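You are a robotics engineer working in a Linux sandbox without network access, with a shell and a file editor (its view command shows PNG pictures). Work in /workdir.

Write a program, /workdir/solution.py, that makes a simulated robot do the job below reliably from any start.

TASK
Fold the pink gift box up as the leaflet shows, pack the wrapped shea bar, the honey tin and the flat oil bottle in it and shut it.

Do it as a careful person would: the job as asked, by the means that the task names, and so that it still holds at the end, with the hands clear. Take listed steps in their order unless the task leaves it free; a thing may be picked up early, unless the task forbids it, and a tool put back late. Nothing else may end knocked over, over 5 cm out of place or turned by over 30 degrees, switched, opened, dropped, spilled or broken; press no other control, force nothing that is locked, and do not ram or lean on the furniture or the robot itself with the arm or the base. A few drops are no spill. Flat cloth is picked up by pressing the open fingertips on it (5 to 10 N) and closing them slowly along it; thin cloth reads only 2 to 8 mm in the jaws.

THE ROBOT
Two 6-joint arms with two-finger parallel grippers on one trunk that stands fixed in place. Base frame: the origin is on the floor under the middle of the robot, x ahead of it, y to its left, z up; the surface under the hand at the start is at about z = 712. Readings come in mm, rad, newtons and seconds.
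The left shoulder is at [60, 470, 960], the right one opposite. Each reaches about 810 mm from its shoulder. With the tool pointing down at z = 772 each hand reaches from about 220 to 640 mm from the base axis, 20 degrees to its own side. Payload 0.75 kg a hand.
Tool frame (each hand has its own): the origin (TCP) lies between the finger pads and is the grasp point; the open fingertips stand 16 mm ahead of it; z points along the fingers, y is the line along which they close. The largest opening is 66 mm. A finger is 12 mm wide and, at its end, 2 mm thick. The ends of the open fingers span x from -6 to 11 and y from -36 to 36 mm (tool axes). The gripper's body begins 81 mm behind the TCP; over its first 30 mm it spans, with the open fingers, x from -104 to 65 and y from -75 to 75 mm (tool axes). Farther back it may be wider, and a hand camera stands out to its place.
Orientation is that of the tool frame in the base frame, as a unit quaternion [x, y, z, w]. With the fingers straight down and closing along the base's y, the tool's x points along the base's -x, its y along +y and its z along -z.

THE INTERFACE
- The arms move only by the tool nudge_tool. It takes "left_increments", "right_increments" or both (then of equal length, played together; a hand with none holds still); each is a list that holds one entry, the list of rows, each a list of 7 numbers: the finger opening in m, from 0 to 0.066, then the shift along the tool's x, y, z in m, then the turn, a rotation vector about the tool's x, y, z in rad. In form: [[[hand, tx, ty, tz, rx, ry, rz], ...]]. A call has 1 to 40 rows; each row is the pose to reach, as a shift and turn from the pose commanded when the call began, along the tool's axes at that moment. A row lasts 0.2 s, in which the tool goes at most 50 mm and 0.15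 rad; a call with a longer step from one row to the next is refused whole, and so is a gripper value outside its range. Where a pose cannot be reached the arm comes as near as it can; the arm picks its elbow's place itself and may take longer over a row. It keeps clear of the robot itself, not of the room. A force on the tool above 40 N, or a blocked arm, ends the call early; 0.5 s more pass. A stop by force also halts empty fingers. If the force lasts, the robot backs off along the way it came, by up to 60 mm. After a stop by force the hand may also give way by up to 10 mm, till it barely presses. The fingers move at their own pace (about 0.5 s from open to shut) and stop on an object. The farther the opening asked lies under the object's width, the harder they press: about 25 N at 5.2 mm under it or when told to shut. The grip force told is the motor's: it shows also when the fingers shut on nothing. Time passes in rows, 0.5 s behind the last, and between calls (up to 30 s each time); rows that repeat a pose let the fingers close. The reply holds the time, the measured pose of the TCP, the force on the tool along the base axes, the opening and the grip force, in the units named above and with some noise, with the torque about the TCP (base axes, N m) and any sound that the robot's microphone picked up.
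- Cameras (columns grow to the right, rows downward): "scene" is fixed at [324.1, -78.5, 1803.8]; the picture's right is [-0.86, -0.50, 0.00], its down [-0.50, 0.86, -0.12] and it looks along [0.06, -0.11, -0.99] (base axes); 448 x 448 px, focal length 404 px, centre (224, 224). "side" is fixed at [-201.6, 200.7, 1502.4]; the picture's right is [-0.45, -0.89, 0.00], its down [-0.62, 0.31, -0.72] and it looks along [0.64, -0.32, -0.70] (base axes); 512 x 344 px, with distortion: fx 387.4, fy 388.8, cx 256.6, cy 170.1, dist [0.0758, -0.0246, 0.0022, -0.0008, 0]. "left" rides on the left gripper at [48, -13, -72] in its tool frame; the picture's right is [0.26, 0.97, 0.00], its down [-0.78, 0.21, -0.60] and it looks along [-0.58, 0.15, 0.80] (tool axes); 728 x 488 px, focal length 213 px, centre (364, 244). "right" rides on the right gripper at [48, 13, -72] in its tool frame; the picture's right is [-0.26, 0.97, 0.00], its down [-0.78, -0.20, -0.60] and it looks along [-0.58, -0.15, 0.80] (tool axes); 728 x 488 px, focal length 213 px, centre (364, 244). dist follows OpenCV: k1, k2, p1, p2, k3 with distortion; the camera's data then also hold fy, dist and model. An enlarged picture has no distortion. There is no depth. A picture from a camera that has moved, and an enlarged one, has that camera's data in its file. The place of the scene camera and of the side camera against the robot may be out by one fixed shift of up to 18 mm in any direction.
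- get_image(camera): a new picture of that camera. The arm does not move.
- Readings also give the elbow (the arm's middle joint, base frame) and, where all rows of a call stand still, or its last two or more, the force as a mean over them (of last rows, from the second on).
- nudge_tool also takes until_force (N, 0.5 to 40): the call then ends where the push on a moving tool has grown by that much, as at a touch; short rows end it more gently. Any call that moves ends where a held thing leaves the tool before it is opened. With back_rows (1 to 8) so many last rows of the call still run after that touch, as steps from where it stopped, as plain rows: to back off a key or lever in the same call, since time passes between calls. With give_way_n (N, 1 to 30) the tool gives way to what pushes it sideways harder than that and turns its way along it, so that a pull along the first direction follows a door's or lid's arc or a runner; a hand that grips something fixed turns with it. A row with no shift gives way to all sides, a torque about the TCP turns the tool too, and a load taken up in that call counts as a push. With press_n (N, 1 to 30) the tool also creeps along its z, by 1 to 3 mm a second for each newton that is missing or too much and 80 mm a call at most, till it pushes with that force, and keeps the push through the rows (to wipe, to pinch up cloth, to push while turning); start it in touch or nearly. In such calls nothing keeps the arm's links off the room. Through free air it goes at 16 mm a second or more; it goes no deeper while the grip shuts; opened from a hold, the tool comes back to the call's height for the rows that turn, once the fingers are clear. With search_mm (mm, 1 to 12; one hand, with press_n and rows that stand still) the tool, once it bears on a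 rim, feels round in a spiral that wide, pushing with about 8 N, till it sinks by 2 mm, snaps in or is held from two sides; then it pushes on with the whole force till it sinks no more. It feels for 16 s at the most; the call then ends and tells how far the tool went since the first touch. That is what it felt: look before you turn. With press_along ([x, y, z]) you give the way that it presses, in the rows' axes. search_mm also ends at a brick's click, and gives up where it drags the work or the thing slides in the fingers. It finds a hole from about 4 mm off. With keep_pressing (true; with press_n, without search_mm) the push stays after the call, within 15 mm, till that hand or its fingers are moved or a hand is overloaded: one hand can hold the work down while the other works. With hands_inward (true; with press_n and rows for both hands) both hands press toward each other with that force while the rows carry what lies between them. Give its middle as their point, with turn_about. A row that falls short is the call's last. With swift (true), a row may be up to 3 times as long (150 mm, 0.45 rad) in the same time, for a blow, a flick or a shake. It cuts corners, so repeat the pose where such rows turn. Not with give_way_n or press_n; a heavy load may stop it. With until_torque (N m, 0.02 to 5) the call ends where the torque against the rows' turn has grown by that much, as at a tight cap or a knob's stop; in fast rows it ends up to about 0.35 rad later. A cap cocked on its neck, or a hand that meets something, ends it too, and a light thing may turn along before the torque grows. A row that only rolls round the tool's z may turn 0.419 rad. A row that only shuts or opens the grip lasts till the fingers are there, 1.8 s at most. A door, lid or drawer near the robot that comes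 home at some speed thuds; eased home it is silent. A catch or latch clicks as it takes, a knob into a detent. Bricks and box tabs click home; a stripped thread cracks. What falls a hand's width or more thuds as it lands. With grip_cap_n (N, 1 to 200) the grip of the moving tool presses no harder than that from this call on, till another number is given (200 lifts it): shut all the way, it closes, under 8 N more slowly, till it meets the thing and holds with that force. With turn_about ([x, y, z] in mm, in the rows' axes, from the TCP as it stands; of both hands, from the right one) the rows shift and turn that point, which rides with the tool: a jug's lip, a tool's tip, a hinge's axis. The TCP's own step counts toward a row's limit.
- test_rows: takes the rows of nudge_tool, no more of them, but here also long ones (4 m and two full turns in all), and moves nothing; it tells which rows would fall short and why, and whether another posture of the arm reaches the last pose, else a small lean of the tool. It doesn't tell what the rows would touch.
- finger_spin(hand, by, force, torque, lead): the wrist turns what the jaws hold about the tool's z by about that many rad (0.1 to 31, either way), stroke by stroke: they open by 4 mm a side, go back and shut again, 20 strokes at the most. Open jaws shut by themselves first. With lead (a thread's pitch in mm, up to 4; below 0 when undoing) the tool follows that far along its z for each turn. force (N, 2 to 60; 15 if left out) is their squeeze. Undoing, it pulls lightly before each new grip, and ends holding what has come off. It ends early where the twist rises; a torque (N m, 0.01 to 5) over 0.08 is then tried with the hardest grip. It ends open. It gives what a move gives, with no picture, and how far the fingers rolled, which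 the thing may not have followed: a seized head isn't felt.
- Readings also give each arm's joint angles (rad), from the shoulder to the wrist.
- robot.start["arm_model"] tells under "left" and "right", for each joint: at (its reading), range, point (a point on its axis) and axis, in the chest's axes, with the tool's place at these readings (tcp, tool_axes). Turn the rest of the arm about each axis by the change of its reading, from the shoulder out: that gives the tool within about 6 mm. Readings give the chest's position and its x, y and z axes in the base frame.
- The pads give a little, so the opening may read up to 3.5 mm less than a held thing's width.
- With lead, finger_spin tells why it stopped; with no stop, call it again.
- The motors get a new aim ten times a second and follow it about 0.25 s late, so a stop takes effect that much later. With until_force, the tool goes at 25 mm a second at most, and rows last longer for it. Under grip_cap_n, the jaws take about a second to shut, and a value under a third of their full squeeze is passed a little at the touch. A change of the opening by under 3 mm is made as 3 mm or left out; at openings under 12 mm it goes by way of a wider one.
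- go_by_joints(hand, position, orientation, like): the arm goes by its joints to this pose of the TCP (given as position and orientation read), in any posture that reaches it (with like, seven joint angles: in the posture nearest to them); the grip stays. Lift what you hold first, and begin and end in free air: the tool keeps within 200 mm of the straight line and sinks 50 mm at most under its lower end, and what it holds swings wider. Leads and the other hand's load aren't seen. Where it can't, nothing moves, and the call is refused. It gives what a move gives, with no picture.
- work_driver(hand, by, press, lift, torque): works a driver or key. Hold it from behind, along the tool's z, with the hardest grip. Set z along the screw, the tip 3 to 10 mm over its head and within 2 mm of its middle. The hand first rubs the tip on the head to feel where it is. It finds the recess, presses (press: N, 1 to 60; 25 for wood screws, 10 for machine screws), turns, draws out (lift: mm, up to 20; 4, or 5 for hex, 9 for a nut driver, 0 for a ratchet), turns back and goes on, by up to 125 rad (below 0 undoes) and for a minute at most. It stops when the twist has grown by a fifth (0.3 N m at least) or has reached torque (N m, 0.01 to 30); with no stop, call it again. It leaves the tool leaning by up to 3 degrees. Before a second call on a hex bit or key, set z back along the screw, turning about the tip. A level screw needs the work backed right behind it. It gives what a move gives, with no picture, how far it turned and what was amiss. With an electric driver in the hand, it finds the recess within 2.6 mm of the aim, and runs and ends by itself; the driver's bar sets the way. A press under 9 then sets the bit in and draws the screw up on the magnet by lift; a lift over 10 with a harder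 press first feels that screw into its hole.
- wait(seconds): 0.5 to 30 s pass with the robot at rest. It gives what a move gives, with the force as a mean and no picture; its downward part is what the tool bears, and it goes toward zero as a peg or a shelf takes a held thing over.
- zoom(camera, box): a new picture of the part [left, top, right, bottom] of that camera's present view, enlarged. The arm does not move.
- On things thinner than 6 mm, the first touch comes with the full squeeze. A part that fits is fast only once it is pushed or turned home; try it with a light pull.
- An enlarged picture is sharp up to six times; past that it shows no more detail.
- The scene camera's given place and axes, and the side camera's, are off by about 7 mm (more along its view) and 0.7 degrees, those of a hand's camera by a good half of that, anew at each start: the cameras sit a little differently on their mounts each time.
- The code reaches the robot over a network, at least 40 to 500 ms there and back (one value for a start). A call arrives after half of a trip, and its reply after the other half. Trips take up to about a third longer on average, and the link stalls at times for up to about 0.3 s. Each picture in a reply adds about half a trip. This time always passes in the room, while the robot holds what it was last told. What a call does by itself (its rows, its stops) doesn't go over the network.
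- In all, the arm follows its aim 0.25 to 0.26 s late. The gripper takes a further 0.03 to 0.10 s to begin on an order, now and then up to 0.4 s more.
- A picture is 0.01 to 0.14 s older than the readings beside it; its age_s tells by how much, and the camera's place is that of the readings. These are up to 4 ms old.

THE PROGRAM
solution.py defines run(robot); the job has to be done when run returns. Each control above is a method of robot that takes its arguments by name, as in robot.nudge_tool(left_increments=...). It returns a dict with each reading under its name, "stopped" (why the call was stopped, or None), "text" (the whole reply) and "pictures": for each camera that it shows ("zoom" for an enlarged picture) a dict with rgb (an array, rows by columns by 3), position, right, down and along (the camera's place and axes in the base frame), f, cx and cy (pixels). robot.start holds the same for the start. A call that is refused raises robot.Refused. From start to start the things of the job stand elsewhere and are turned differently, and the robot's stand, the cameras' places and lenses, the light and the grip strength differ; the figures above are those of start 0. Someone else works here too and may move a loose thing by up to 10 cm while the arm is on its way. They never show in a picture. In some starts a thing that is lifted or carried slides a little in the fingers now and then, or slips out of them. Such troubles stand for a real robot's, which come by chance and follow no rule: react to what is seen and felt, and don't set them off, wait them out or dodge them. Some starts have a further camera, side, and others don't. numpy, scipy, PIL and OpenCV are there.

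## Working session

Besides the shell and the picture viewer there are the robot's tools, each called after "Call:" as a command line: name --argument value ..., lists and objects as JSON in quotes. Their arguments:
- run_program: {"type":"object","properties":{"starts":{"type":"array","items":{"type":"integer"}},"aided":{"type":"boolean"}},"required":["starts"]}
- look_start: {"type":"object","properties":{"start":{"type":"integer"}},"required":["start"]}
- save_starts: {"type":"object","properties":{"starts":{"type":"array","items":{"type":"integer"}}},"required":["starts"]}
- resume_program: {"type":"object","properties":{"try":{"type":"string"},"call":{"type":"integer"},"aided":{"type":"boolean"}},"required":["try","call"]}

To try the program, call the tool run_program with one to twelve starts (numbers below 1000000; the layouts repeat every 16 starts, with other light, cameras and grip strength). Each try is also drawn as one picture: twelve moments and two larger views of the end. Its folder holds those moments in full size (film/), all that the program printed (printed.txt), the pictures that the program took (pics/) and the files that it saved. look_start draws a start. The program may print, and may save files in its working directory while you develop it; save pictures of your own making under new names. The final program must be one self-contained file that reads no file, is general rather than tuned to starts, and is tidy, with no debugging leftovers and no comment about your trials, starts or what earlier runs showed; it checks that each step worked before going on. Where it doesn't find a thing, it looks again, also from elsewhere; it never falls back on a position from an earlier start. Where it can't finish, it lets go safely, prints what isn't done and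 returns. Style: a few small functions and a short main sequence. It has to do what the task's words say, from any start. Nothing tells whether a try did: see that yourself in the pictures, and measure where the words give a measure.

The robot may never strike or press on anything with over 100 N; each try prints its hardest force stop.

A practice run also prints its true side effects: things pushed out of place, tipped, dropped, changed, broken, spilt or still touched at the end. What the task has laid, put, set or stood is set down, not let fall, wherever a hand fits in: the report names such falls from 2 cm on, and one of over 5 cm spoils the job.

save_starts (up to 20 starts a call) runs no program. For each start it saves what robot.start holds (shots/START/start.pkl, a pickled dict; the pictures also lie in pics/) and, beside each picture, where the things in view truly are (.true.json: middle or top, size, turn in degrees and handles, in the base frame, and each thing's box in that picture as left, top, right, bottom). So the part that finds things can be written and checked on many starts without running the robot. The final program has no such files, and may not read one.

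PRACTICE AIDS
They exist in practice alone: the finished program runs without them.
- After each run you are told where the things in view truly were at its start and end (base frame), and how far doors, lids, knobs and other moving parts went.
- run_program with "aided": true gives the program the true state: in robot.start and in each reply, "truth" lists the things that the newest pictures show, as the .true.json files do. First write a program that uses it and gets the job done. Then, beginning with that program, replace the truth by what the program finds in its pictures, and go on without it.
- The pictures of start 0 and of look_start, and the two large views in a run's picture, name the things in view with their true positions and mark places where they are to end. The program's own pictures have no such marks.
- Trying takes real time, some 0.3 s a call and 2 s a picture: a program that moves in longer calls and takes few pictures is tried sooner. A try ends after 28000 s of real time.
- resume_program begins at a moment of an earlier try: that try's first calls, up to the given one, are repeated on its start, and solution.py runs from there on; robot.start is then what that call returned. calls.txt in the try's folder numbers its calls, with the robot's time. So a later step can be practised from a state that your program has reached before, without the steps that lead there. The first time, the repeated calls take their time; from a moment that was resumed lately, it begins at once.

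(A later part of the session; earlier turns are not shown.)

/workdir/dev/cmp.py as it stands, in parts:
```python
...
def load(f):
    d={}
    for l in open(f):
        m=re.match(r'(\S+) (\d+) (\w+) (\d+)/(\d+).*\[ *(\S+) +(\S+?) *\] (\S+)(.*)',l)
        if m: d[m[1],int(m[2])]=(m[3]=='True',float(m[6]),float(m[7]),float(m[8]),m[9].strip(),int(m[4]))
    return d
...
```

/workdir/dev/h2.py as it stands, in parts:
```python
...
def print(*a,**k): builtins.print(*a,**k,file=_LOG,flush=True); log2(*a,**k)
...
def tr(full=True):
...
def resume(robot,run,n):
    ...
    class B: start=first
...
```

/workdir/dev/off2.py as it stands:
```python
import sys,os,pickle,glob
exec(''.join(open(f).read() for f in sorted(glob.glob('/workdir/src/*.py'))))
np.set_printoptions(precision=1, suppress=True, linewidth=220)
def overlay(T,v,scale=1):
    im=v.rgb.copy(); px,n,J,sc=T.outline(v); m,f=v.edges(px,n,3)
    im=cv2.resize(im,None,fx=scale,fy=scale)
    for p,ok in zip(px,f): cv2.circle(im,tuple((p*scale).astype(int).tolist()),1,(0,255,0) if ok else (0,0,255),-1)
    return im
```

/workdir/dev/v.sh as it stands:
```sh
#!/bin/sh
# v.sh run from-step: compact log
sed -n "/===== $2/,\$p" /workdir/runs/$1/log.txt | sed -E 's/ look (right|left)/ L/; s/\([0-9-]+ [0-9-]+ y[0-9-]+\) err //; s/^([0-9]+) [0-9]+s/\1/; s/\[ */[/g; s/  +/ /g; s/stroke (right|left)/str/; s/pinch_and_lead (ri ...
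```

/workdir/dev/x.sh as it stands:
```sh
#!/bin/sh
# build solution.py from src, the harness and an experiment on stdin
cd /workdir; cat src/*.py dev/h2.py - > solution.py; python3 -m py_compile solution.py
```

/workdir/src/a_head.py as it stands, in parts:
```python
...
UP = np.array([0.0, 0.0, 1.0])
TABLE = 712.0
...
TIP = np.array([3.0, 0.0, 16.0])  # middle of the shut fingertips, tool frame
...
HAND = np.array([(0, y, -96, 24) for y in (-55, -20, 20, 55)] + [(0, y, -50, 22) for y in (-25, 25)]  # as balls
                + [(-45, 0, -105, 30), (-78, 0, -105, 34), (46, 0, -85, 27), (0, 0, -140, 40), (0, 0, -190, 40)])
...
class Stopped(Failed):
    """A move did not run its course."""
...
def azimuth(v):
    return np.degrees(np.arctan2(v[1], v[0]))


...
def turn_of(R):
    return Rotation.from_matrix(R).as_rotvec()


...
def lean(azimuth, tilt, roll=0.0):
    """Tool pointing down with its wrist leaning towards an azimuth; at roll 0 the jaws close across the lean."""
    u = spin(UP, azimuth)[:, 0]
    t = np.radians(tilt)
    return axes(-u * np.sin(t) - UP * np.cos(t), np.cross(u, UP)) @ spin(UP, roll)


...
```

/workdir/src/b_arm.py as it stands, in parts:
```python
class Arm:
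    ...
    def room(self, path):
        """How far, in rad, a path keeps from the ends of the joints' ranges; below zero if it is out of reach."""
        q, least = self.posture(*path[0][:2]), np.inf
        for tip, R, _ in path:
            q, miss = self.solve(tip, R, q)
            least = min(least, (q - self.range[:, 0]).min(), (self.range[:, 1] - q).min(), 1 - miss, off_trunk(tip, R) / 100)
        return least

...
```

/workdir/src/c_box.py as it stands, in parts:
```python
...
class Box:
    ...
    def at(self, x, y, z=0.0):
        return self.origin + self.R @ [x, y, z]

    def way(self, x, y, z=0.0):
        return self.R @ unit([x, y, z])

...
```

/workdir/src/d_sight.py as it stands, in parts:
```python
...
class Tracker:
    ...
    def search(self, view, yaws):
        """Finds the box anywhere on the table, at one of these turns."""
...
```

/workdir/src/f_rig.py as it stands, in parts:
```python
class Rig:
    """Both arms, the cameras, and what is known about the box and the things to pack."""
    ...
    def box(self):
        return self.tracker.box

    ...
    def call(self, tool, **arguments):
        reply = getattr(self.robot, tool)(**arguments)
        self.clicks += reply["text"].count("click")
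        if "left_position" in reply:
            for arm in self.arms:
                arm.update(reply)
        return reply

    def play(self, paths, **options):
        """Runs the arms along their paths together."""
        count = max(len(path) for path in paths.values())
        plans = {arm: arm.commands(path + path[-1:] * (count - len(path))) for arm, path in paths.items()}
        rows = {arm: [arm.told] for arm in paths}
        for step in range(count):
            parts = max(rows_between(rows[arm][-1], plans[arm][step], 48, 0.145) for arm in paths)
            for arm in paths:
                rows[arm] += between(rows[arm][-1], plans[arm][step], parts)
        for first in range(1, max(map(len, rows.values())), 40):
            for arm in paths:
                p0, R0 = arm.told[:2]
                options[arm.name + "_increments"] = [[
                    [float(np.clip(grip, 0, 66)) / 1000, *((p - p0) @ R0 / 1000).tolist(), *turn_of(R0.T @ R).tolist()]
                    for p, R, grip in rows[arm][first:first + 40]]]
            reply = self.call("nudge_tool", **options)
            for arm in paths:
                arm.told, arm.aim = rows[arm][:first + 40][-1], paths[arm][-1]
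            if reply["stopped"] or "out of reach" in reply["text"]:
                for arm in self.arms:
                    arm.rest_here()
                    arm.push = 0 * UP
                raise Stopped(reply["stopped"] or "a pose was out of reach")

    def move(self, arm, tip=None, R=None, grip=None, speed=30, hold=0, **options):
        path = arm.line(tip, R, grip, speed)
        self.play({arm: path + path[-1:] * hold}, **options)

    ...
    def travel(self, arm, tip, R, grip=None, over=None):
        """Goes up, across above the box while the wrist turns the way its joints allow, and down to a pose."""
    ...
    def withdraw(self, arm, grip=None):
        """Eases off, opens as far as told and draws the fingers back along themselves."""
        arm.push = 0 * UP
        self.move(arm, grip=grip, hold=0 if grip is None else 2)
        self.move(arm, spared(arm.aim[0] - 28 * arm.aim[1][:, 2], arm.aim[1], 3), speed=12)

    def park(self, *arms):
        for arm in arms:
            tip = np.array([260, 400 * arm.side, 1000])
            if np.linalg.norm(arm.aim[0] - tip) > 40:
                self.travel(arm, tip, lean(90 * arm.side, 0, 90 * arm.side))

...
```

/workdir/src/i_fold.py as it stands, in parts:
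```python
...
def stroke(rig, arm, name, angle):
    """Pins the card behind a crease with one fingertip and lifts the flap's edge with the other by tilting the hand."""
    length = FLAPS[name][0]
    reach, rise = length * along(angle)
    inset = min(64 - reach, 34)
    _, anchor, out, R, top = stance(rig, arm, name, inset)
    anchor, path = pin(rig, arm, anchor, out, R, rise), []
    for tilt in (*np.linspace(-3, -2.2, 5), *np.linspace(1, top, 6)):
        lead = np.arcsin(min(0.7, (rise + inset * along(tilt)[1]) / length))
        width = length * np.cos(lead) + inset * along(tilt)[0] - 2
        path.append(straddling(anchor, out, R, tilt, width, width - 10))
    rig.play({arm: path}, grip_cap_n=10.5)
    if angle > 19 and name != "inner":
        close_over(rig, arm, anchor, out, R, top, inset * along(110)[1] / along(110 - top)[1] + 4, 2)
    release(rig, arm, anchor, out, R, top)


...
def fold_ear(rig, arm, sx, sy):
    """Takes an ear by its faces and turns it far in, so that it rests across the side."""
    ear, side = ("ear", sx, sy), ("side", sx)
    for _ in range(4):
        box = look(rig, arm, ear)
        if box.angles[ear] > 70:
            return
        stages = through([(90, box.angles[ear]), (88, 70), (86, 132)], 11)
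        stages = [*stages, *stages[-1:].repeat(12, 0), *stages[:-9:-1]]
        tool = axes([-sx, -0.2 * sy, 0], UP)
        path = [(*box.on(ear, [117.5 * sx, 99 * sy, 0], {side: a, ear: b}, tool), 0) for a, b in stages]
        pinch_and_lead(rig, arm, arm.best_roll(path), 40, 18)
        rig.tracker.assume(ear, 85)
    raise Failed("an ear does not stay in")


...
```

```bash
cd /workdir && awk '$1>=449 && $1<=484' runs/064_start11/log2.txt | sed -E 's/(roll_front_in|press_tabs_home|lock_front)//g' | cut -c1-150; echo; awk '$1>=396 && $1<=416' runs/064_start6/log2.txt | sed -E 's/(roll_front_in|press_tabs_home|lock_front)//g' | cut -c1-150; dev/v.sh 064_start6 7 200
```

```text
449 L 1091s travel/ [ -54.6 -186.3   21.4] e [-0.6 -0.4  0.6] F [-2  2  2] w 0.0 0N (374 -22 713 y179 t0)
450 L 1092s / [ -54.  -176.6   11.3] e [ 0.  -0.6  0.5] F [-2  1  2] w 0.0 0N 
451 L 1094s / [ -54.2 -172.     9.3] e [-0.2 -6.  -1.6] F [-5  6  4] w 0.0 0N WT=2
452 L 1096s / [ -54.8 -126.2   63.6] e [-0.8 -5.  -3.2] F [-2  3 -2] w 0.0 0N FW=28 WT=12 IW=46
453 L 1097s follow/ [ -56.4 -108.7   74.6] e [-2.4 -4.2 -1.2] F [-4  6  2] w 0.0 0N LS=78 RS=78 LFE=74 RFE=74 FW=42 IW=47
454 L 1098s follow/ [-57.  -89.1  80.8] e [-3.  -0.7  0.6] F [-4  4  3] w 0.0 0N LS=75 RS=75 LFE=78 RFE=78 FW=57 IW=46
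455 L 1099s follow/ [-56.9 -75.7  82.4] e [-2.9 -1.6  1.3] F [-3  5  2] w 0.0 0N LS=74 RS=74 LFE=82 RFE=82 FW=66
456 L 1100s follow/ [-56.3 -59.4  81. ] e [-2.3  0.6  1.9] F [-3  5  3] w 0.0 0N LFE=86 RFE=86 FW=78 IW=47
457 L 1102s follow/ [-54.1 -50.4  77.5] e [-0.1  2.4  3.2] F [-2  6  5] w 4.0 0N LFE=90 RFE=90 FW=87 WT=11 IW=46
458 L 1103s follow/ [-52.8 -50.6  71.8] e [1.2 4.4 4.1] F [-2  5  5] w 16.7 0N LS=75 RS=76 LFE=96 RFE=96 FW=91 WT=12 IW=51
459 L 1104s follow/ [-52.3 -55.7  65.6] e [1.7 5.4 4.6] F [-3  3  7] w 34.3 1N LS=76 LFE=97 RFE=97 FW=90 WT=16 IW=61
460 L 1105s follow/ [-52.7 -57.6  62.4] e [1.3 7.3 8.3] F [-4  3 12] w 44.4 0N LS=77 RS=77 LFE=101 RFE=100 FW=93 WT=13 IW=67
461 L 1106s follow/ [-52.6 -56.3  58.8] e [ 1.4  8.  12. ] F [ 0 -3 18] w 41.8 1N LS=78 RS=78 LFE=100 FW=92 WT=11 IW=74
462 L 1108s follow/ [-52.5 -56.   52.1] e [ 1.5  8.5 12.4] F [-1 -5 22] w 39.4 2N LS=80 RS=80 LFE=99 RFE=98 WT=10 IW=87
463 L 1109s follow/ [-52.5 -55.   48.3] e [ 1.5  9.8 15. ] F [-1 -5 28] w 35.9 2N LS=82 RS=81 LFE=98 RFE=97 FW=91 IW=94
464 L 1110s follow/ [-51.8 -62.9  25.8] e [ 2.2  2.4 -1.9] F [ 0 -7 21] w 31.9 5N LS=85 RS=85 LFE=90 RFE=90 FW=89 WT=30 IW=115
465 L 1112s / [-52.  -69.1  22.6] e [ 2.  -0.8  4.6] F [-6  8  5] w 8.6 32N (375 -22 713 y179 t0) LS=87 RS=87 FW=91 WT=54 IW=124
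466 R 1112s withdraw/ [-4.  35.7  9.3] e [-4.   0.7  1.7] F [ 0  1 -3] w 12.1 0N (376 -24 714 y179 t0) LS=88 RS=88 WT=57 IW=122
467 R 1114s withdraw/ [-1.8 51.  31.6] e [-1.8 -0.1  1. ] F [ 2  2 -2] w 12.1 0N (376 -25 714 y179 t1) WT=58 IW=121 BW=-1
468 R 1115s / [29.1 69.4 84.7] e [-0.9 -0.6 -0.3] F [ 2  2 -1] w 0.0 0N 
469 R 1121s travel/ [68.5  9.3 83.2] e [ 0.5 -0.7 -1.8] F [-1 -4  0] w 0.0 0N (377 -25 714 y179 t1)
470 R 1122s / [ 69.4 -63.3  67. ] e [ 1.4  0.7 -1. ] F [-2 -5  1] w 0.0 0N WT=59
471 R 1124s / [ 68.6 -65.9  56.8] e [ 0.6 -1.9  2.8] F [ 0 -1  5] w 0.0 0N (377 -26 714 y179 t1)
472 R 1125s / [ 68.9 -66.   56.3] e [ 0.9 -2.   3.3] F [ 1  2 17] w 0.0 0N FW=90 IW=120
473 R 1126s / [ 69.  -66.1  56. ] e [ 1.  -2.1  3.8] F [-1  1 24] w 0.0 0N 
474 R 1128s / [ 69.2 -66.   55.8] e [ 1.2 -2.   4.2] F [ 0 -1 28] w 0.0 0N WT=60
475 R 1129s / [ 69.3 -66.1  55.7] e [ 1.3 -2.1  4.6] F [-1  0 34] w 0.0 0N IW=119
476 R 1130s / [ 69.3 -66.1  55.6] e [ 1.3 -2.1  4.9] F [-1 -1 38] w 0.0 0N 
484 R 1156s withdraw/ [ 67.8 -65.5  56.6] e [-0.2 -1.5  5.9] F [-2 -1  1] w 0.0 0N (377 -26 714 y179 t0) WT=63 IW=116
465 1158s   (377 -26 713 y179 t0) LS=88 RS=88 LFE=90 RFE=90 LBE=72 RBE=76 FW=90 WT=62 IW=117

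396 L 1072s follow/ [-53.8 -59.   60.6] e [0.2 5.9 6.5] F [ 0 -1  8] w 44.8 1N LS=77 RS=78 LFE=95 RFE=93 FW=89 WT=11 IW=76
397 L 1074s follow/ [-53.7 -59.9  53. ] e [0.3 4.5 6.2] F [ 1 -3 13] w 42.2 2N LS=80 RS=80 LFE=92 RFE=89 FW=87 IW=90
398 L 1076s follow/ [-51.5 -64.9  35.5] e [ 2.5 -0.3 -4.2] F [ 5 -7  7] w 40.4 3N LS=84 RS=84 LFE=90 RFE=90 FW=90 WT=16 IW=115
399 L 1077s follow/ [-51.4 -64.7  33.1] e [ 2.6  0.1 -0.1] F [-1 -1 11] w 36.2 2N (365 -23 713 y179 t0) WT=20 IW=117
400 L 1079s follow/ [-51.  -63.7  28.4] e [3.  1.6 0.7] F [-1 -4 11] w 30.4 3N LS=85 RS=85 WT=27 IW=118
401 L 1080s / [-50.8 -69.2  23.2] e [ 3.2 -0.9  5.2] F [-5  6 19] w 11.2 32N (364 -23 713 y180 t0) LS=87 RS=87 FW=91 WT=48 IW=125
402 R 1082s withdraw/ [-1.7 34.7  9.6] e [-1.7 -0.3  2. ] F [ 0 -1 -1] w 12.0 0N (365 -23 713 y179 t0) LS=88 RS=88 WT=58 IW=122
403 R 1083s withdraw/ [-0.2 50.8 30.6] e [-0.2 -0.2  0.1] F [ 1  1 -3] w 12.0 0N WT=59 IW=121
404 R 1084s / [29.  69.5 85. ] e [-1.  -0.5 -0. ] F [ 2  2 -2] w 0.0 6N FW=90 IW=120
405 R 1091s travel/ [68.2 11.2 85. ] e [ 0.2  1.2 -0. ] F [-2 -3  1] w 0.0 6N (365 -24 713 y179 t0) RBE=71 WT=60
406 R 1092s / [ 69.5 -62.4  67.9] e [ 1.5  1.6 -0.1] F [-1 -5  1] w 0.0 6N 
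407 R 1094s / [ 68.7 -65.8  56.3] e [ 0.7 -1.8  2.3] F [-1  0  3] w 0.0 6N 
408 R 1096s / [ 68.6 -65.5  55.7] e [ 0.6 -1.5  2.7] F [ 2  0 14] w 0.0 6N 
409 R 1097s / [ 68.4 -65.5  55.6] e [ 0.4 -1.5  3.4] F [ 0  0 22] w 0.0 6N IW=119
410 R 1099s / [ 68.3 -65.5  55.5] e [ 0.3 -1.5  3.9] F [ 1  2 28] w 0.0 6N WT=61 IW=118
411 R 1100s / [ 68.3 -65.4  55.3] e [ 0.3 -1.4  4.2] F [ 0 -2 32] w 0.0 7N WT=63 IW=117
412 R 1102s / [ 68.4 -65.5  54.7] e [ 0.4 -1.5  4. ] F [ 0  1 37] w 0.0 6N (365 -24 714 y179 t0) WT=66 IW=114
416 R 1118s withdraw/ [ 67.9 -66.2  56.2] e [-0.1 -2.2  5.5] F [ 1 -1 -1] w 0.0 6N LS=89 RS=89 WT=88 IW=93
401 1120s   (365 -24 713 y179 t0) LS=89 RS=89 LFE=90 RFE=90 LBE=72 RBE=71 FW=90 WT=88 IW=93
===== 7 raise_back call 607 1587s real 796s (363 -25 713 y176 t0) LS=89 RS=89 LFE=90 RFE=90 LBE=72 RBE=71 FW=89 WT=85 IW=94 FLAP=88 LW=88 RW=92
607 L BW [1.7 -0.3] 0.4 BW=0/0; 611 pinch 30 20 ; 617 L BW [2.3 -3.9] 0.1 IW=89/96 BW=11/0 LID=-0/16 FLAP=93/85; 622 pinch 30 20 ; 629 L BW [2.1 -8.3] 0.0 WT=89/82 IW=89/97 BW=12/0 LID=-1/16 FLAP=90/70; 634 pinch 30 20 ; 
Trouble raising the back wall the lid does not stay up
653 L [3.3 -6.3] -0.1 WT=89/82 IW=89/97 BW=16/-0 LID=-2/19 FLAP=87/70; 655 hold left 0 ; 659 L BW [1.5 -5.5] 0.3 WT=89/82 IW=89/97 BW=15/0 LID=-2/19 FLAP=86/70; 
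666 swing_lid RAISED Stopped('stopped in row 25 (right hand): the force on the tool passed its limit at 40 N (the readings are from after the (357 -10 716 y177 t2) LS=89 RS=89 LFE=90 RFE=90 LBE=72 RBE
Trouble raising the back wall stopped in row 25 (right hand): the force on the tool passed its limit at 40 N (the readings are fro
682 L [2.3 -5.2] 0.3 WT=89/82 IW=89/97 BW=13/-1 LID=-2/17 FLAP=83/70; 684 hold left 0 ; 688 L BW [1.6 -5.3] 0.4 WT=89/82 IW=89/97 BW=13/0 LID=-2/17 FLAP=82/70; 693 pinch 30 20 ; 699 L BW [1.7 -5.2] 0.5 WT=89/82 IW=89/97 BW=13/0 LID=-2/20 FLAP=82/60; 705 pinch 30 20 ; 711 L BW [2.2 -2. ] -0.2 WT=89/82 IW=89/98 BW=15/0 LID=-1/21 FLAP=80/56; 
717 swing_lid RAISED Stopped('stopped in row 26 (right hand): the force on the tool passed its limit at 49 N (the readings are from after the (355 -4 716 y177 t2) LS=89 RS=89 LFE=90 RFE=90 LBE=73 RBE=
Trouble raising the back wall stopped in row 26 (right hand): the force on the tool passed its limit at 49 N (the readings are fro
GAVE UP; 
===== end call 733 2016s real 978s (355 -4 714 y177 t0) LS=89 RS=89 LFE=90 RFE=90 LBE=73 RBE=72 FW=90 WT=82 IW=98 BW=-1 LID=19 FLAP=70 LW=88 RW=91
```

```bash
cd /workdir && dev/x.sh <<'E'
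def run(robot):
    g=Rig(robot); out=[]; rng=np.random.default_rng(1)
    g.park(*g.arms)
    for arm in (g.right,g.left):
        g.travel(arm,np.array([400,-120.*(1 if arm is g.right else -0.5),900]),lean(0,0,0))
        p0,R0=arm.told[:2]
        for i in range(130 if arm is g.right else 40):
            R=lean(rng.uniform(0,360),rng.uniform(0,42),rng.uniform(0,360)); y=rng.uniform(-300,60) if arm is g.right else rng.uniform(-60,250); z=rng.uniform(685,800)
            if min(arm.room([(np.array([x,y,z]),R,0)]) for x in (400,))<0.1: continue
            xs=np.arange(380,180,-5.)
            rows=[[0.03,*((np.array([x,y,z])-R@TIP-p0)@R0/1000).tolist(),*turn_of(R0.T@R).tolist()] for x in xs]
            try: t=robot.test_rows(**{arm.name+'_increments':[rows]})['text']
            except robot.Refused as e: t='REFUSED '+str(e)
            out.append((arm.name,R,y,z,t))
        g.park(arm)
    pickle.dump(out,open('probe.pkl','wb'))
E
echo ok
```

```text
ok
```

Call:
run_program --starts '[15]' --aided true

```text
start 15: the program ran to its end; ended at 92 s after 125 calls; force stops 0; side effects: none; picture: runs/065_start15/film.png
truly, at the start (base frame, mm): pink gift box middle [432.0, -93.0, 713.0], turned 178.0 degrees; wrapped shea bar middle [586.0, 116.0, 722.0], turned -154.0 degrees; pink gift box inside top [432.0, -94.0, 715.0], turned 178.0 degrees; honey tin middle [274.0, 125.0, 722.0], turned -2.0 degrees; flat oil bottle middle [470.0, 131.0, 721.0], turned 162.0 degrees; pink gift box right side middle [321.0, -88.0, 713.0], turned to 0.0 degrees (shut 90.0, open 0.0); pink gift box right front ear middle [325.0, 9.0, 713.0], turned to -0.0 degrees (shut 90.0, open 0.0); pink gift box right back ear middle [317.0, -183.0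, 713.0], turned to 0.0 degrees (shut 90.0, open 0.0); pink gift box front wall middle [436.0, 3.0, 713.0], turned to -0.0 degrees (shut 90.0, open 0.0); pink gift box back wall middle [428.0, -188.0, 713.0], turned to -0.0 degrees (shut 90.0, open 0.0); pink gift box wall top middle [437.0, 30.0, 713.0], turned to -0.0 degrees (shut 90.0, open 0.0); pink gift box inner wall middle [438.0, 57.0, 713.0], turned to 0.0 degrees (shut 90.0, open 0.0); pink gift box right lid wing middle [324.0, -278.0, 713.0], turned to 0.0 degrees (shut 90.0, open 0.0); pink gift box left side middle [542.0, -97.0, 713.0], turned to 0.0 degrees (shut 90.0, open 0.0); blue dish middle [396.0, 270.0, 719.0], turned 0.0 degrees; pink gift box lid middle [424.0, -279.0, 713.0], turned to -0.0 degrees (shut 90.0, open 0.0)
truly, at the end (base frame, mm): pink gift box middle [432.0, -93.0, 713.0], turned 178.0 degrees; wrapped shea bar middle [586.0, 116.0, 722.0], turned -154.0 degrees; pink gift box inside top [432.0, -94.0, 715.0], turned 178.0 degrees; honey tin middle [274.0, 125.0, 722.0], turned -2.0 degrees; flat oil bottle middle [470.0, 131.0, 721.0], turned 162.0 degrees; beeswax candle middle [296.0, 385.0, 732.0], turned 0.0 degrees; red candle cup middle [296.0, 465.0, 727.0], turned 0.0 degrees; pink gift box right lid wing middle [324.0, -278.0, 713.0], turned to 0.0 degrees (shut 90.0, open 0.0); white bowl middle [456.0, 400.0, 744.0], turned 0.0 degrees; pink gift box lid flap middle [421.0, -365.0, 713.0], turned to 0.0 degrees (shut 90.0, open 0.0); blue dish middle [396.0, 270.0, 719.0], turned 0.0 degrees; pink gift box lid middle [424.0, -279.0, 713.0], turned to -0.0 degrees (shut 90.0, open 0.0); copper spoon middle [296.0, 608.0, 720.0], turned 90.0 degrees; pink gift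 box right back ear middle [317.0, -183.0, 713.0], turned to 0.0 degrees (shut 90.0, open 0.0); warmer base middle [446.0, 590.0, 722.0], turned -90.0 degrees; pink gift box back wall middle [428.0, -188.0, 713.0], turned to -0.0 degrees (shut 90.0, open 0.0)
truly, parts that move: pink gift box right side turns from 90 (shut) to 0 (open) degrees: 0 at the start, 0 to 0 on the way, 0 at the end; pink gift box right front ear turns from 90 (shut) to 0 (open) degrees: -0 at the start, -0 to -0 on the way, -0 at the end; pink gift box right back ear turns from 90 (shut) to 0 (open) degrees: 0 at the start, 0 to 0 on the way, 0 at the end; pink gift box front wall turns from 90 (shut) to 0 (open) degrees: -0 at the start, -0 to -0 on the way, -0 at the end; pink gift box back wall turns from 90 (shut) to 0 (open) degrees: -0 at the start, -0 to -0 on the way, -0 at the end; pink gift box wall top turns from 90 (shut) to 0 (open) degrees: -0 at the start, -0 to -0 on the way, -0 at the end; pink gift box inner wall turns from 90 (shut) to 0 (open) degrees: 0 at the start, 0 to 0 on the way, 0 at the end; pink gift box right lid wing turns from 90 (shut) to 0 (open) degrees: 0 at the start, 0 to 0 on the way, 0 at the end
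```

```bash
cd /workdir && python3 - <<'E'
import pickle
o=pickle.load(open('runs/065_start15/probe.pkl','rb')); print(len(o))
for k in (0,1): print(o[k][4][:700]); print()
E
grep -h "out of reach" runs/064_start0/calls.txt | head -2 | cut -c1-300; head -c 600 runs/064_start0/calls.txt
```

```text
115
right hand would fall short: row 1, 2, 3, 4, 5, 6, 7, 8, 9, 10, 11, 12, 13, 14, 15, 16, 17, 18, 19, 20, 21, 22, 23, 24, 25, 26, 27, 28, 29, 30, 31, 32, 33, 34, 35, 36, 37, 38, 39, 40 (row 1: joint 6 at its end (1 is at the shoulder); short by 113.0 mm and 1.082 rad; no clear posture reaches the last pose from here)

right hand would fall short: row 12, 13, 14, 15, 16, 17, 18, 19, 20, 21, 22, 23, 24, 25, 26, 27, 28, 29, 30, 31, 32, 33, 34, 35, 36, 37, 38, 39, 40 (row 12: the arm would meet the robot's body; short by 5.0 mm and 0.0 rad; no clear posture reaches the last pose from here)

1 7.2 s nudge_tool
2 8.0 s go_by_joints
3 9.0 s nudge_tool
4 15.5 s nudge_tool
5 16.3 s go_by_joints
6 17.4 s nudge_tool
7 17.5 s zoom
8 22.5 s nudge_tool
9 22.6 s get_image
10 26.2 s nudge_tool
11 26.3 s get_image
12 35.1 s nudge_tool
13 35.2 s get_image
14 38.8 s nudge_tool
15 39.0 s get_image
16 43.6 s nudge_tool
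17 43.7 s get_image
18 48.7 s nudge_tool
19 48.8 s get_image
20 54.5 s nudge_tool
21 62.5 s nudge_tool
22 62.6 s get_image
23 65.7 s nudge_tool
24 65.8 s get_image
25 71.0 s nudge_tool
26 71.1 s get_image
27 77.2 s nudge_tool
28 77.3 s get_image
29 83.7 s nudge_tool
30 83.8 s get_i
```

```bash
cd /workdir && cat > dev/trunk.py <<'E'
exec(open('/workdir/dev/off2.py').read())
import re
o=pickle.load(open('runs/065_start15/probe.pkl','rb')); xs=np.arange(380,180,-5.)
S=[]
for name,R,y,z,t in o:
    m=re.search(r'\(row (\d+): ([^;]*); short by ([\d.]+)',t)
    if m and 'body' in m[2] and int(m[1])>1: S.append((name,R,y,z,xs[int(m[1])-1]+2.5))
    elif not m: S.append((name,R,y,z,None))
print(len(S),sum(s[4] is None for s in S))
def limit(R,y,z,f):
    for x in np.arange(400,150,-1.):
        if f(np.array([x,y,z]),R)<0: return x
    return 150
if __name__=='__main__':
    for name,R,y,z,x in sorted(S,key=lambda s:s[3]):
        l=limit(R,y,z,off_trunk)
        print(name[0],'y%4d z%3d'%(y,z),'zaxis',np.round(R[:,2],1),'x',np.round(R[:,0],1),'true',x,'model',l,'' if x is None else '%+d'%(l-x))
E
python3 dev/trunk.py | cut -c1-110
```

```text
75 0
l y -52 z686 zaxis [ 0.1 -0.6 -0.8] x [-0.6  0.6 -0.5] true 247.5 model 254.0 +6
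r y  25 z686 zaxis [ 0.   0.3 -0.9] x [-1.  -0.2 -0.1] true 237.5 model 247.0 +9
r y-102 z688 zaxis [ 0.5 -0.3 -0.8] x [0.9 0.2 0.5] true 327.5 model 352.0 +24
r y -78 z688 zaxis [ 0.1 -0.  -1. ] x [ 0.5 -0.9  0. ] true 257.5 model 266.0 +8
r y-120 z689 zaxis [ 0.3 -0.  -1. ] x [ 0.6 -0.8  0.2] true 297.5 model 294.0 -3
r y   1 z691 zaxis [ 0.6  0.3 -0.8] x [0.5 0.6 0.6] true 322.5 model 326.0 +3
l y 226 z693 zaxis [-0.1  0.3 -1. ] x [-0.6  0.8  0.3] true 232.5 model 241.0 +8
r y-275 z694 zaxis [-0.4 -0.2 -0.9] x [ 0.9  0.  -0.4] true 222.5 model 238.0 +15
r y-170 z695 zaxis [ 0.1 -0.2 -1. ] x [-0.9 -0.4  0. ] true 242.5 model 255.0 +12
r y-218 z695 zaxis [ 0.5  0.2 -0.8] x [0.8 0.4 0.5] true 322.5 model 337.0 +14
r y-209 z696 zaxis [ 0.3 -0.  -1. ] x [ 0.6 -0.8  0.2] true 297.5 model 295.0 -2
l y 173 z701 zaxis [ 0.  0. -1.] x [ 1.  -0.2  0. ] true 297.5 model 295.0 -2
r y-110 z702 zaxis [-0.   0.2 -1. ] x [ 1.   0.1 -0. ] true 287.5 model 284.0 -3
r y-108 z703 zaxis [ 0.2  0.  -1. ] x [0.7 0.7 0.1] true 292.5 model 294.0 +1
r y-190 z705 zaxis [ 0.1 -0.6 -0.8] x [ 0.  -0.8  0.6] true 262.5 model 265.0 +2
r y-283 z705 zaxis [ 0.   0.2 -1. ] x [-0.9 -0.5 -0.1] true 237.5 model 252.0 +14
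l y 160 z708 zaxis [-0.1  0.2 -1. ] x [ 1.  -0.3 -0.1] true 277.5 model 285.0 +7
l y  63 z709 zaxis [ 0.2 -0.  -1. ] x [-1.   0.  -0.2] true 252.5 model 259.0 +6
r y   8 z710 zaxis [ 0.3  0.1 -1. ] x [-0.6 -0.8 -0.3] true 272.5 model 273.0 +0
r y-254 z710 zaxis [ 0.3 -0.1 -1. ] x [ 0.9 -0.2  0.3] true 322.5 model 323.0 +0
r y-226 z715 zaxis [ 0.1 -0.  -1. ] x [0.9 0.3 0.1] true 302.5 model 299.0 -3
l y 189 z717 zaxis [ 0.1 -0.5 -0.9] x [-0.5  0.8 -0.4] true 257.5 model 261.0 +3
r y-201 z717 zaxis [ 0.2 -0.5 -0.8] x [ 0.4 -0.7  0.5] true 272.5 model 272.0 +0
r y-292 z718 zaxis [-0.2  0.2 -1. ] x [-0.7 -0.7  0. ] true 217.5 model 220.0 +2
l y  43 z721 zaxis [-0. -0. -1.] x [ 0.5  0.9 -0. ] true 247.5 model 255.0 +7
r y-252 z722 zaxis [ 0.2 -0.4 -0.9] x [-0.8 -0.6  0.1] true 252.5 model 266.0 +13
r y -28 z723 zaxis [-0.1 -0.  -1. ] x [ 0.8  0.6 -0.1] true 232.5 model 278.0 +45
l y  43 z724 zaxis [-0.2 -0.5 -0.8] x [-0.8  0.6 -0.2] true 217.5 model 223.0 +5
r y-155 z725 zaxis [-0.  -0.2 -1. ] x [-0.4 -0.9  0.2] true 242.5 model 249.0 +6
l y  89 z726 zaxis [ 0.1 -0.5 -0.9] x [ 0.6  0.7 -0.3] true 262.5 model 277.0 +14
l y 236 z726 zaxis [-0.   0.2 -1. ] x [-1.   0.1  0. ] true 237.5 model 242.0 +4
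r y-173 z729 zaxis [ 0.3 -0.4 -0.9] x [ 0.7  0.7 -0.1] true 297.5 model 302.0 +4
r y-209 z730 zaxis [ 0.3 -0.3 -0.9] x [ 0.1 -1.   0.3] true 282.5 model 281.0 -1
r y-120 z733 zaxis [ 0.1 -0.4 -0.9] x [-0.2 -0.9  0.4] true 257.5 model 263.0 +5
r y-164 z737 zaxis [-0.5  0.3 -0.8] x [ 0.2 -0.8 -0.5] true 202.5 model 214.0 +11
r y-153 z740 zaxis [ 0.6  0.1 -0.8] x [ 0.3 -0.9  0.1] true 307.5 model 312.0 +4
r y-212 z741 zaxis [-0.2 -0.4 -0.9] x [ 1.  -0.1 -0.1] true 197.5 model 268.0 +70
r y -51 z742 zaxis [-0.   0.4 -0.9] x [ 0.5 -0.8 -0.4] true 247.5 model 253.0 +5
l y 215 z742 zaxis [-0.3 -0.  -0.9] x [-0.8  0.5  0.3] true 202.5 model 211.0 +8
r y-252 z743 zaxis [-0.3 -0.2 -0.9] x [ 0.6 -0.8 -0.1] true 212.5 model 239.0 +26
r y-188 z746 zaxis [-0.  0. -1.] x [-0.7 -0.7 -0. ] true 232.5 model 245.0 +12
r y-172 z747 zaxis [ 0.3 -0.3 -0.9] x [ 0.5  0.9 -0.1] true 287.5 model 288.0 +0
r y-139 z751 zaxis [-0.1 -0.4 -0.9] x [-0.4 -0.8  0.4] true 242.5 model 247.0 +4
r y -20 z755 zaxis [ 0.1  0.  -1. ] x [ 0.8 -0.6  0.1] true 242.5 model 290.0 +47
l y 108 z756 zaxis [-0.2 -0.2 -0.9] x [ 1.  -0.  -0.2] true 187.5 model 181.0 -6
r y  29 z757 zaxis [ 0.3  0.1 -1. ] x [-0.4 -0.9 -0.2] true 272.5 model 277.0 +4
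r y-151 z763 zaxis [ 0.4 -0.2 -0.9] x [ 0.8 -0.3  0.4] true 327.5 model 331.0 +3
r y -58 z764 zaxis [-0.2  0.5 -0.8] x [ 0.7 -0.5 -0.5] true 222.5 model 227.0 +4
r y-184 z764 zaxis [ 0.2 -0.2 -1. ] x [-0.6 -0.8  0. ] true 252.5 model 265.0 +12
r y -25 z765 zaxis [ 0.  -0.1 -1. ] x [ 1. -0.  0.] true 207.5 model 202.0 -5
r y-252 z767 zaxis [-0.3 -0.3 -0.9] x [-0.9 -0.3  0.4] true 207.5 model 200.0 -7
r y-163 z768 zaxis [ 0.1 -0.  -1. ] x [ 0.2 -1.   0.1] true 242.5 model 264.0 +21
l y 214 z771 zaxis [ 0.1  0.5 -0.8] x [1.  0.1 0.1] true 207.5 model 297.0 +89
r y-223 z772 zaxis [-0.2  0.2 -1. ] x [ 0.6 -0.8 -0.3] true 227.5 model 213.0 -14
r y -97 z774 zaxis [ 0.4 -0.5 -0.8] x [ 0.6  0.8 -0.2] true 287.5 model 302.0 +14
r y-223 z774 zaxis [ 0.3  0.  -0.9] x [ 0.9 -0.1  0.3] true 232.5 model 316.0 +83
l y 237 z777 zaxis [ 0.1 -0.2 -1. ] x [ 0.7  0.7 -0.1] true 242.5 model 255.0 +12
r y -72 z778 zaxis [ 0.2  0.3 -1. ] x [ 0.2 -0.9 -0.2] true 252.5 model 274.0 +21
r y-246 z779 zaxis [ 0.4  0.  -0.9] x [ 0. -1. -0.] true 277.5 model 286.0 +8
r y-292 z780 zaxis [ 0.6 -0.1 -0.8] x [0.5 0.8 0.2] true 312.5 model 311.0 -1
r y-284 z780 zaxis [-0.6  0.2 -0.8] x [ 0.7 -0.2 -0.6] true 192.5 model 192.0 +0
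r y  -9 z780 zaxis [-0.2  0.5 -0.9] x [-0.4 -0.9 -0.4] true 217.5 model 217.0 +0
r y-223 z780 zaxis [ 0.1  0.2 -1. ] x [ 0.8 -0.6 -0. ] true 242.5 model 206.0 -36
r y -40 z781 zaxis [ 0. -0. -1.] x [-0.7 -0.7  0. ] true 227.5 model 210.0 -17
r y -80 z781 zaxis [-0.1 -0.1 -1. ] x [ 0.7 -0.7  0. ] true 227.5 model 209.0 -18
r y -82 z784 zaxis [ 0.3  0.1 -1. ] x [ 0.1 -1.  -0.1] true 252.5 model 280.0 +27
l y 210 z784 zaxis [ 0.1 -0.1 -1. ] x [-0.4  0.9 -0.1] true 242.5 model 218.0 -24
l y  74 z786 zaxis [ 0.4  0.1 -0.9] x [ 0.8 -0.6  0.3] true 257.5 model 316.0 +58
r y -12 z787 zaxis [ 0.1 -0.1 -1. ] x [ 0.6 -0.8  0.1] true 237.5 model 214.0 -23
r y  -7 z791 zaxis [-0.  0. -1.] x [ 1.  0. -0.] true 197.5 model 181.0 -16
l y 146 z791 zaxis [ 0.1  0.6 -0.8] x [-0.9  0.3  0.1] true 227.5 model 261.0 +33
r y-118 z791 zaxis [ 0.5 -0.2 -0.8] x [0.8 0.4 0.4] true 337.5 model 325.0 -12
r y  31 z792 zaxis [ 0.6  0.2 -0.8] x [-0.2 -0.9 -0.4] true 297.5 model 298.0 +0
l y 223 z796 zaxis [ 0.5  0.3 -0.8] x [-0.8  0.6 -0.2] true 262.5 model 286.0 +23
l y -14 z796 zaxis [-0.4 -0.5 -0.8] x [-0.1  0.8 -0.6] true 207.5 model 219.0 +11
```

```bash
cd /workdir && cat > /tmp/f.py <<'E'
__name__='x'
exec(open('/workdir/dev/trunk.py').read())
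from scipy.optimize import least_squares
def balls(p): 
    return np.array([(p[0],p[1],p[2],p[3]),(p[0],-p[1],p[2],p[3]),(p[4],0,p[5],p[6]),(p[7],0,p[8],p[9]),(0,0,p[10],p[11]),(0,0,p[12],p[13]),(3,p[14],p[15],p[16]),(3,-p[14],p[15],p[16])])
def dist(B,c,tip,R):
    P=tip+(B[:,:3]-TIP)@R.T; d=P[:,[0,2]]-c
    return (np.where(d.max(1)>0,np.linalg.norm(np.maximum(d,0),axis=1),d.max(1))-B[:,3]).min()
def res(B,c): return np.array([dist(B,c,np.array([x,y,z]),R) for n,R,y,z,x in S])
r=least_squares(lambda c:res(HAND,c),[170,840.],loss='soft_l1',f_scale=3); print('HAND',r.x,np.sort(res(HAND,r.x)).round())
p0=np.array([0,55,-96,24,-78,-105,34,46,-85,27,-140,40,-190,40,25,-40,22,r.x[0],r.x[1]],float)
r=least_squares(lambda p:np.r_[res(balls(p),p[-2:]),(p-p0)*0.08],p0,loss='soft_l1',f_scale=2); print(r.x.round(),np.sort(res(balls(r.x),r.x[-2:])).round())
E
python3 /tmp/f.py
```

```text
75 0
HAND [178.  838.4] [-22. -16. -15. -14. -11. -11. -11. -10.  -9.  -9.  -9.  -9.  -8.  -7.  -6.  -6.  -6.  -5.  -5.  -5.  -4.  -3.  -3.  -3.  -3.  -3.  -2.  -2.  -2.  -2.  -2.  -1.  -1.  -1.  -0.  -0.   0.   0.   0.   0.   0.   0.   1.
   1.   1.   1.   1.   2.   2.   2.   2.   2.   2.   2.   2.   3.   4.   4.   4.   6.  10.  11.  12.  13.  13.  13.  14.  14.  14.  14.  15.  16.  18.  19.  23.]
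[  -2.   47.  -89.   36.  -91. -113.   27.   36.  -72.   32. -140.   40. -186.   20.   36.  -47.   35.  173.  832.] [-19. -11.  -7.  -6.  -5.  -4.  -4.  -4.  -3.  -3.  -3.  -3.  -3.  -2.  -2.  -2.  -1.  -1.  -1.  -1.  -1.  -1.  -1.  -1.  -1.  -1.  -0.  -0.  -0.  -0.  -0.  -0.  -0.  -0.  -0.  -0.  -0.  -0.   0.   0.   0.   0.   0.
   0.   0.   0.   0.   1.   1.   1.   1.   1.   1.   1.   1.   1.   1.   2.   2.   2.   2.   2.   2.   2.   2.   3.   3.   3.   3.   3.   3.   4.   6.   7.  13.]
```

```bash
cd /workdir && python3 - <<'E'
import sys; sys.path.insert(0,'dev'); from ed import *
sub('src/f_rig.py','''                arm.told, arm.aim = rows[arm][:first + 40][-1], paths[arm][-1]
            if reply["stopped"] or "out of reach" in reply["text"]:
''','''                arm.told, arm.aim = rows[arm][:first + 40][-1], paths[arm][-1]
                arm.sure &= "out of reach" not in reply["text"]
            if reply["stopped"]:
''')
sub('src/f_rig.py','raise Stopped(reply["stopped"] or "a pose was out of reach")','raise Stopped(reply["stopped"])')
sub('src/i_fold.py','(88, 70), (86, 132)], 11)','(88, 75), (86, 148)], 11)')
sub('src/i_fold.py','if box.angles[ear] > 70:','if box.angles[ear] > 72:')
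sub('src/i_fold.py','rig.play({arm: path}, grip_cap_n=10.5)','rig.play({arm: path}, grip_cap_n=10.5 if angle < 19 else 8)')
E
dev/x.sh <<'E'
def run(robot):
    g=resume(robot,'064_start11',465); L,R=g.arms; box=g.box
    L.push=-3*UP
    g.play({L:[L.aim]*4},grip_cap_n=8)
    arm, top = R, box.at(68, -64, 54)
    g.withdraw(arm)
    g.move(arm, box.at(30, 70, 85), grip=0)
    g.travel(arm, box.at(68, 10, 85), lean(azimuth(box.way(1, 0)), 20, 270), over=TABLE + 80)
    g.move(arm, top + 14 * UP)
    g.move(arm, top, speed=5, hold=1)
    for force in (6, 10, 14, 18, 22, 26, 30):
        arm.push = -force * UP
        g.move(arm, top - force / 10 * UP, hold=2)
        g.call('wait',seconds=2); print(force,R.force,L.width,L.squeeze,tr())
    g.withdraw(R); g.withdraw(L,30); print(tr())
E
```

```text
(no output)
```

Call:
resume_program --try "064_start11" --call 465 --aided true

```text
start 11: the program ran to its end; ended at 1157 s after 25 calls; force stops 0; side effects: none; picture: runs/066_start11/film.png
truly, at the start (base frame, mm): pink gift box middle [337.0, -211.0, 713.0], turned -33.0 degrees; wrapped shea bar middle [250.0, 22.0, 722.0], turned 174.0 degrees; pink gift box inside top [338.0, -210.0, 715.0], turned -33.0 degrees; honey tin middle [364.0, 112.0, 722.0], turned 56.0 degrees; flat oil bottle middle [506.0, 66.0, 721.0], turned 43.0 degrees; pink gift box back wall middle [389.0, -131.0, 713.0], turned to -0.0 degrees (shut 90.0, open 0.0); pink gift box right back ear middle [482.0, -191.0, 713.0], turned to 0.0 degrees (shut 90.0, open 0.0); pink gift box right side middle [430.0, -271.0, 713.0], turned to 0.0 degrees (shut 90.0, open 0.0); pink gift box left back ear middle [296.0, -71.0, 713.0], turned to 0.0 degrees (shut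 90.0, open 0.0); pink gift box left side middle [244.0, -151.0, 713.0], turned to 0.0 degrees (shut 90.0, open 0.0); pink gift box lid middle [438.0, -55.0, 713.0], turned to 0.0 degrees (shut 90.0, open 0.0); pink gift box front wall middle [285.0, -291.0, 713.0], turned to -0.0 degrees (shut 90.0, open 0.0); blue dish middle [346.0, 220.0, 719.0], turned 0.0 degrees; pink gift box right lid wing middle [524.0, -107.0, 713.0], turned to 0.0 degrees (shut 90.0, open 0.0); pink gift box left lid wing middle [356.0, 2.0, 713.0], turned to 0.0 degrees (shut 90.0, open 0.0); pink gift box wall top middle [270.0, -314.0, 713.0], turned to -0.0 degrees (shut 90.0, open 0.0)
truly, at the end (base frame, mm): pink gift box middle [378.0, -28.0, 714.0], turned 179.0 degrees; wrapped shea bar middle [507.0, 259.0, 722.0], turned -116.0 degrees; pink gift box inside top [378.0, -29.0, 715.0], turned 179.0 degrees; honey tin middle [506.0, 180.0, 722.0], turned -166.0 degrees; flat oil bottle middle [569.0, 119.0, 721.0], turned 55.0 degrees; pink gift box left front ear middle [437.0, 39.0, 738.0], turned to 89.6 degrees (shut 90.0, open 0.0); pink gift box wall top middle [380.0, 41.0, 762.0], turned to 88.2 degrees (shut 90.0, open 0.0); pink gift box inner wall middle [379.0, 37.0, 738.0], turned to 90.9 degrees (shut 90.0, open 0.0); pink gift box front wall middle [380.0, 44.0, 738.0], turned to 89.4 degrees (shut 90.0, open 0.0); pink gift box right front ear middle [322.0, 42.0, 738.0], turned to 89.6 degrees (shut 90.0, open 0.0); pink gift box left side middle [465.0, -30.0, 738.0], turned to 89.2 degrees (shut 90.0, open 0.0); pink gift box right side middle [291.0, -26.0, 738.0], turned to 89.2 degrees (shut 90.0, open 0.0); pink gift box left back ear middle [437.0,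 -106.0, 738.0], turned to 72.3 degrees (shut 90.0, open 0.0); pink gift box right back ear middle [315.0, -101.0, 738.0], turned to 75.5 degrees (shut 90.0, open 0.0); pink gift box back wall middle [375.0, -123.0, 714.0], turned to 0.1 degrees (shut 90.0, open 0.0); blue dish middle [346.0, 220.0, 719.0], turned 0.0 degrees
truly, parts that move: pink gift box back wall turns from 90 (shut) to 0 (open) degrees: -0 at the start, -0.9 to 0.3 on the way, 0.1 at the end; pink gift box right back ear turns from 90 (shut) to 0 (open) degrees: 0 at the start, -12.6 to 110 on the way, 75.5 at the end; pink gift box right side turns from 90 (shut) to 0 (open) degrees: 0 at the start, 0 to 140.6 on the way, 89.2 at the end; pink gift box left back ear turns from 90 (shut) to 0 (open) degrees: 0 at the start, -6.9 to 110.1 on the way, 72.3 at the end; pink gift box left side turns from 90 (shut) to 0 (open) degrees: 0 at the start, 0 to 139.5 on the way, 89.2 at the end; pink gift box lid turns from 90 (shut) to 0 (open) degrees: 0 at the start, -0.3 to 0.3 on the way, -0.1 at the end; pink gift box front wall turns from 90 (shut) to 0 (open) degrees: -0 at the start, -3.8 to 92.6 on the way, 89.4 at the end; pink gift box right lid wing turns from 90 (shut) to 0 (open) degrees: 0 at the start, 0 to 0.2 on the way, 0.2 at the end
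```

```bash
cd /workdir && sed -E 's/(LFE|RFE|LBE|RBE)=[-0-9]+ ?//g' runs/066_start11/log.txt | cut -c1-170; head -3 runs/066_start11/log2.txt | cut -c1-170;  awk '$1>=609 && $1<=624' runs/064_start6/log2.txt | cut -c1-170
```

```text
6 [-2.1 -4.5 13.6] 8.8 6.1 (378 -27 715 y179 t1) LS=88 RS=88 FW=90 WT=61 IW=119 BW=-1
10 [-0.7 -1.4 17.2] 8.8 6.1 (378 -27 715 y179 t1) LS=88 RS=88 FW=90 WT=62 IW=118 BW=-1
14 [ 0.3  0.4 19.9] 9.0 6.4 (378 -27 716 y178 t1) LS=88 RS=88 FW=90 WT=71 IW=109 BW=-1
   TEXT 480 ['heard: click, click']
18 [-1.2  0.1 23.7] 9.0 6.5 (378 -27 715 y179 t1) LS=89 RS=89 FW=90 WT=80 IW=100
22 [-0.9  0.8 27.8] 9.0 6.3 (378 -27 715 y178 t1) LS=89 RS=89 FW=90 WT=81 IW=100
26 [ 0.1  0.5 29.8] 9.0 7.0 (378 -27 715 y179 t1) LS=89 RS=89 FW=90 WT=84 IW=96
30 [-0.1  1.7 37.4] 9.0 6.5 (378 -27 715 y179 t1) LS=89 RS=89 FW=90 WT=90 IW=91
(378 -28 714 y179 t0) LS=89 RS=89 FW=89 WT=88 IW=91
466 L 1113s run/<module> [-53.2 -68.   22.7] e [0.8 0.3 4.7] F [-2  4  1] w 9.9 8N (375 -23 713 y179 t0) LS=88 RS=88 FW=90 WT=56 IW=120
467 R 1114s withdraw/run [-4.2 36.4  8.5] e [-4.2  1.4  1. ] F [ 0  0 -2] w 12.1 0N (377 -25 714 y179 t0) IW=121
468 R 1115s withdraw/run [-0.7 50.6 30.6] e [-0.7 -0.4  0.1] F [ 2  2 -2] w 12.1 0N (377 -26 714 y179 t0)
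610 R 1598s travel/view_of [ 38.6 236.3 276.7] e [-0.6 -0.1 -1. ] F [2 2 1] w 0.0 0N 
612 R 1605s travel/pinch_and_lead [-82.3 214.6  47.7] e [ 0.2  0.6 -0.9] F [-3  0  2] w 30.0 0N 
613 R 1607s guarded/pinch_and_lead [-80.7 190.2  19. ] e [ 1.8  0.7 -0.5] F [-2 -2  3] w 30.0 0N 
614 R 1609s pinch_and_lead/lift_lid [-81.3 189.6  18.4] e [ 1.2  0.1 -1.1] F [-3 -1  2] w 2.0 20N LW=89
615 R 1615s pinch_and_lead/lift_lid [-80.6 171.7  60.8] e [ 1.9 -1.6 -2. ] F [ 4  4 -4] w 2.0 20N RBE=72 WT=83 IW=96 LID=21 FLAP=85 LW=90
616 R 1617s withdraw/pinch_and_lead [-83.4 173.   64.3] e [-0.9 -0.2  1.5] F [ 3  2 -2] w 20.0 0N LBE=73 LID=16 LW=88
617 R 1618s withdraw/pinch_and_lead [-83.3 181.4  90. ] e [-0.8  0.4  0.3] F [ 3  1 -1] w 20.0 0N 
611 1618s pinch_and_lead right  30 20 
619 R 1632s travel/view_of [117.8   1.2 282.8] e [-0.  -0.8 -0.2] F [-1 -7 -2] w 0.0 26N 
621 R 1636s travel/view_of [ 44.4 250.  284.3] e [-1.3  1.5 -1.2] F [2 2 1] w 0.0 26N 
617 1636s look right BW (365 -28 y176) err [ 2.3 -3.9] 0.1 IW=89/96 BW=11/0 LID=-0/16 FLAP=93/85
624 R 1652s travel/pinch_and_lead [-80.9 214.   50.1] e [1.6 0.1 1.5] F [-3  1  3] w 30.0 0N LID=9
622 1665s pinch_and_lead right  30 20 
```

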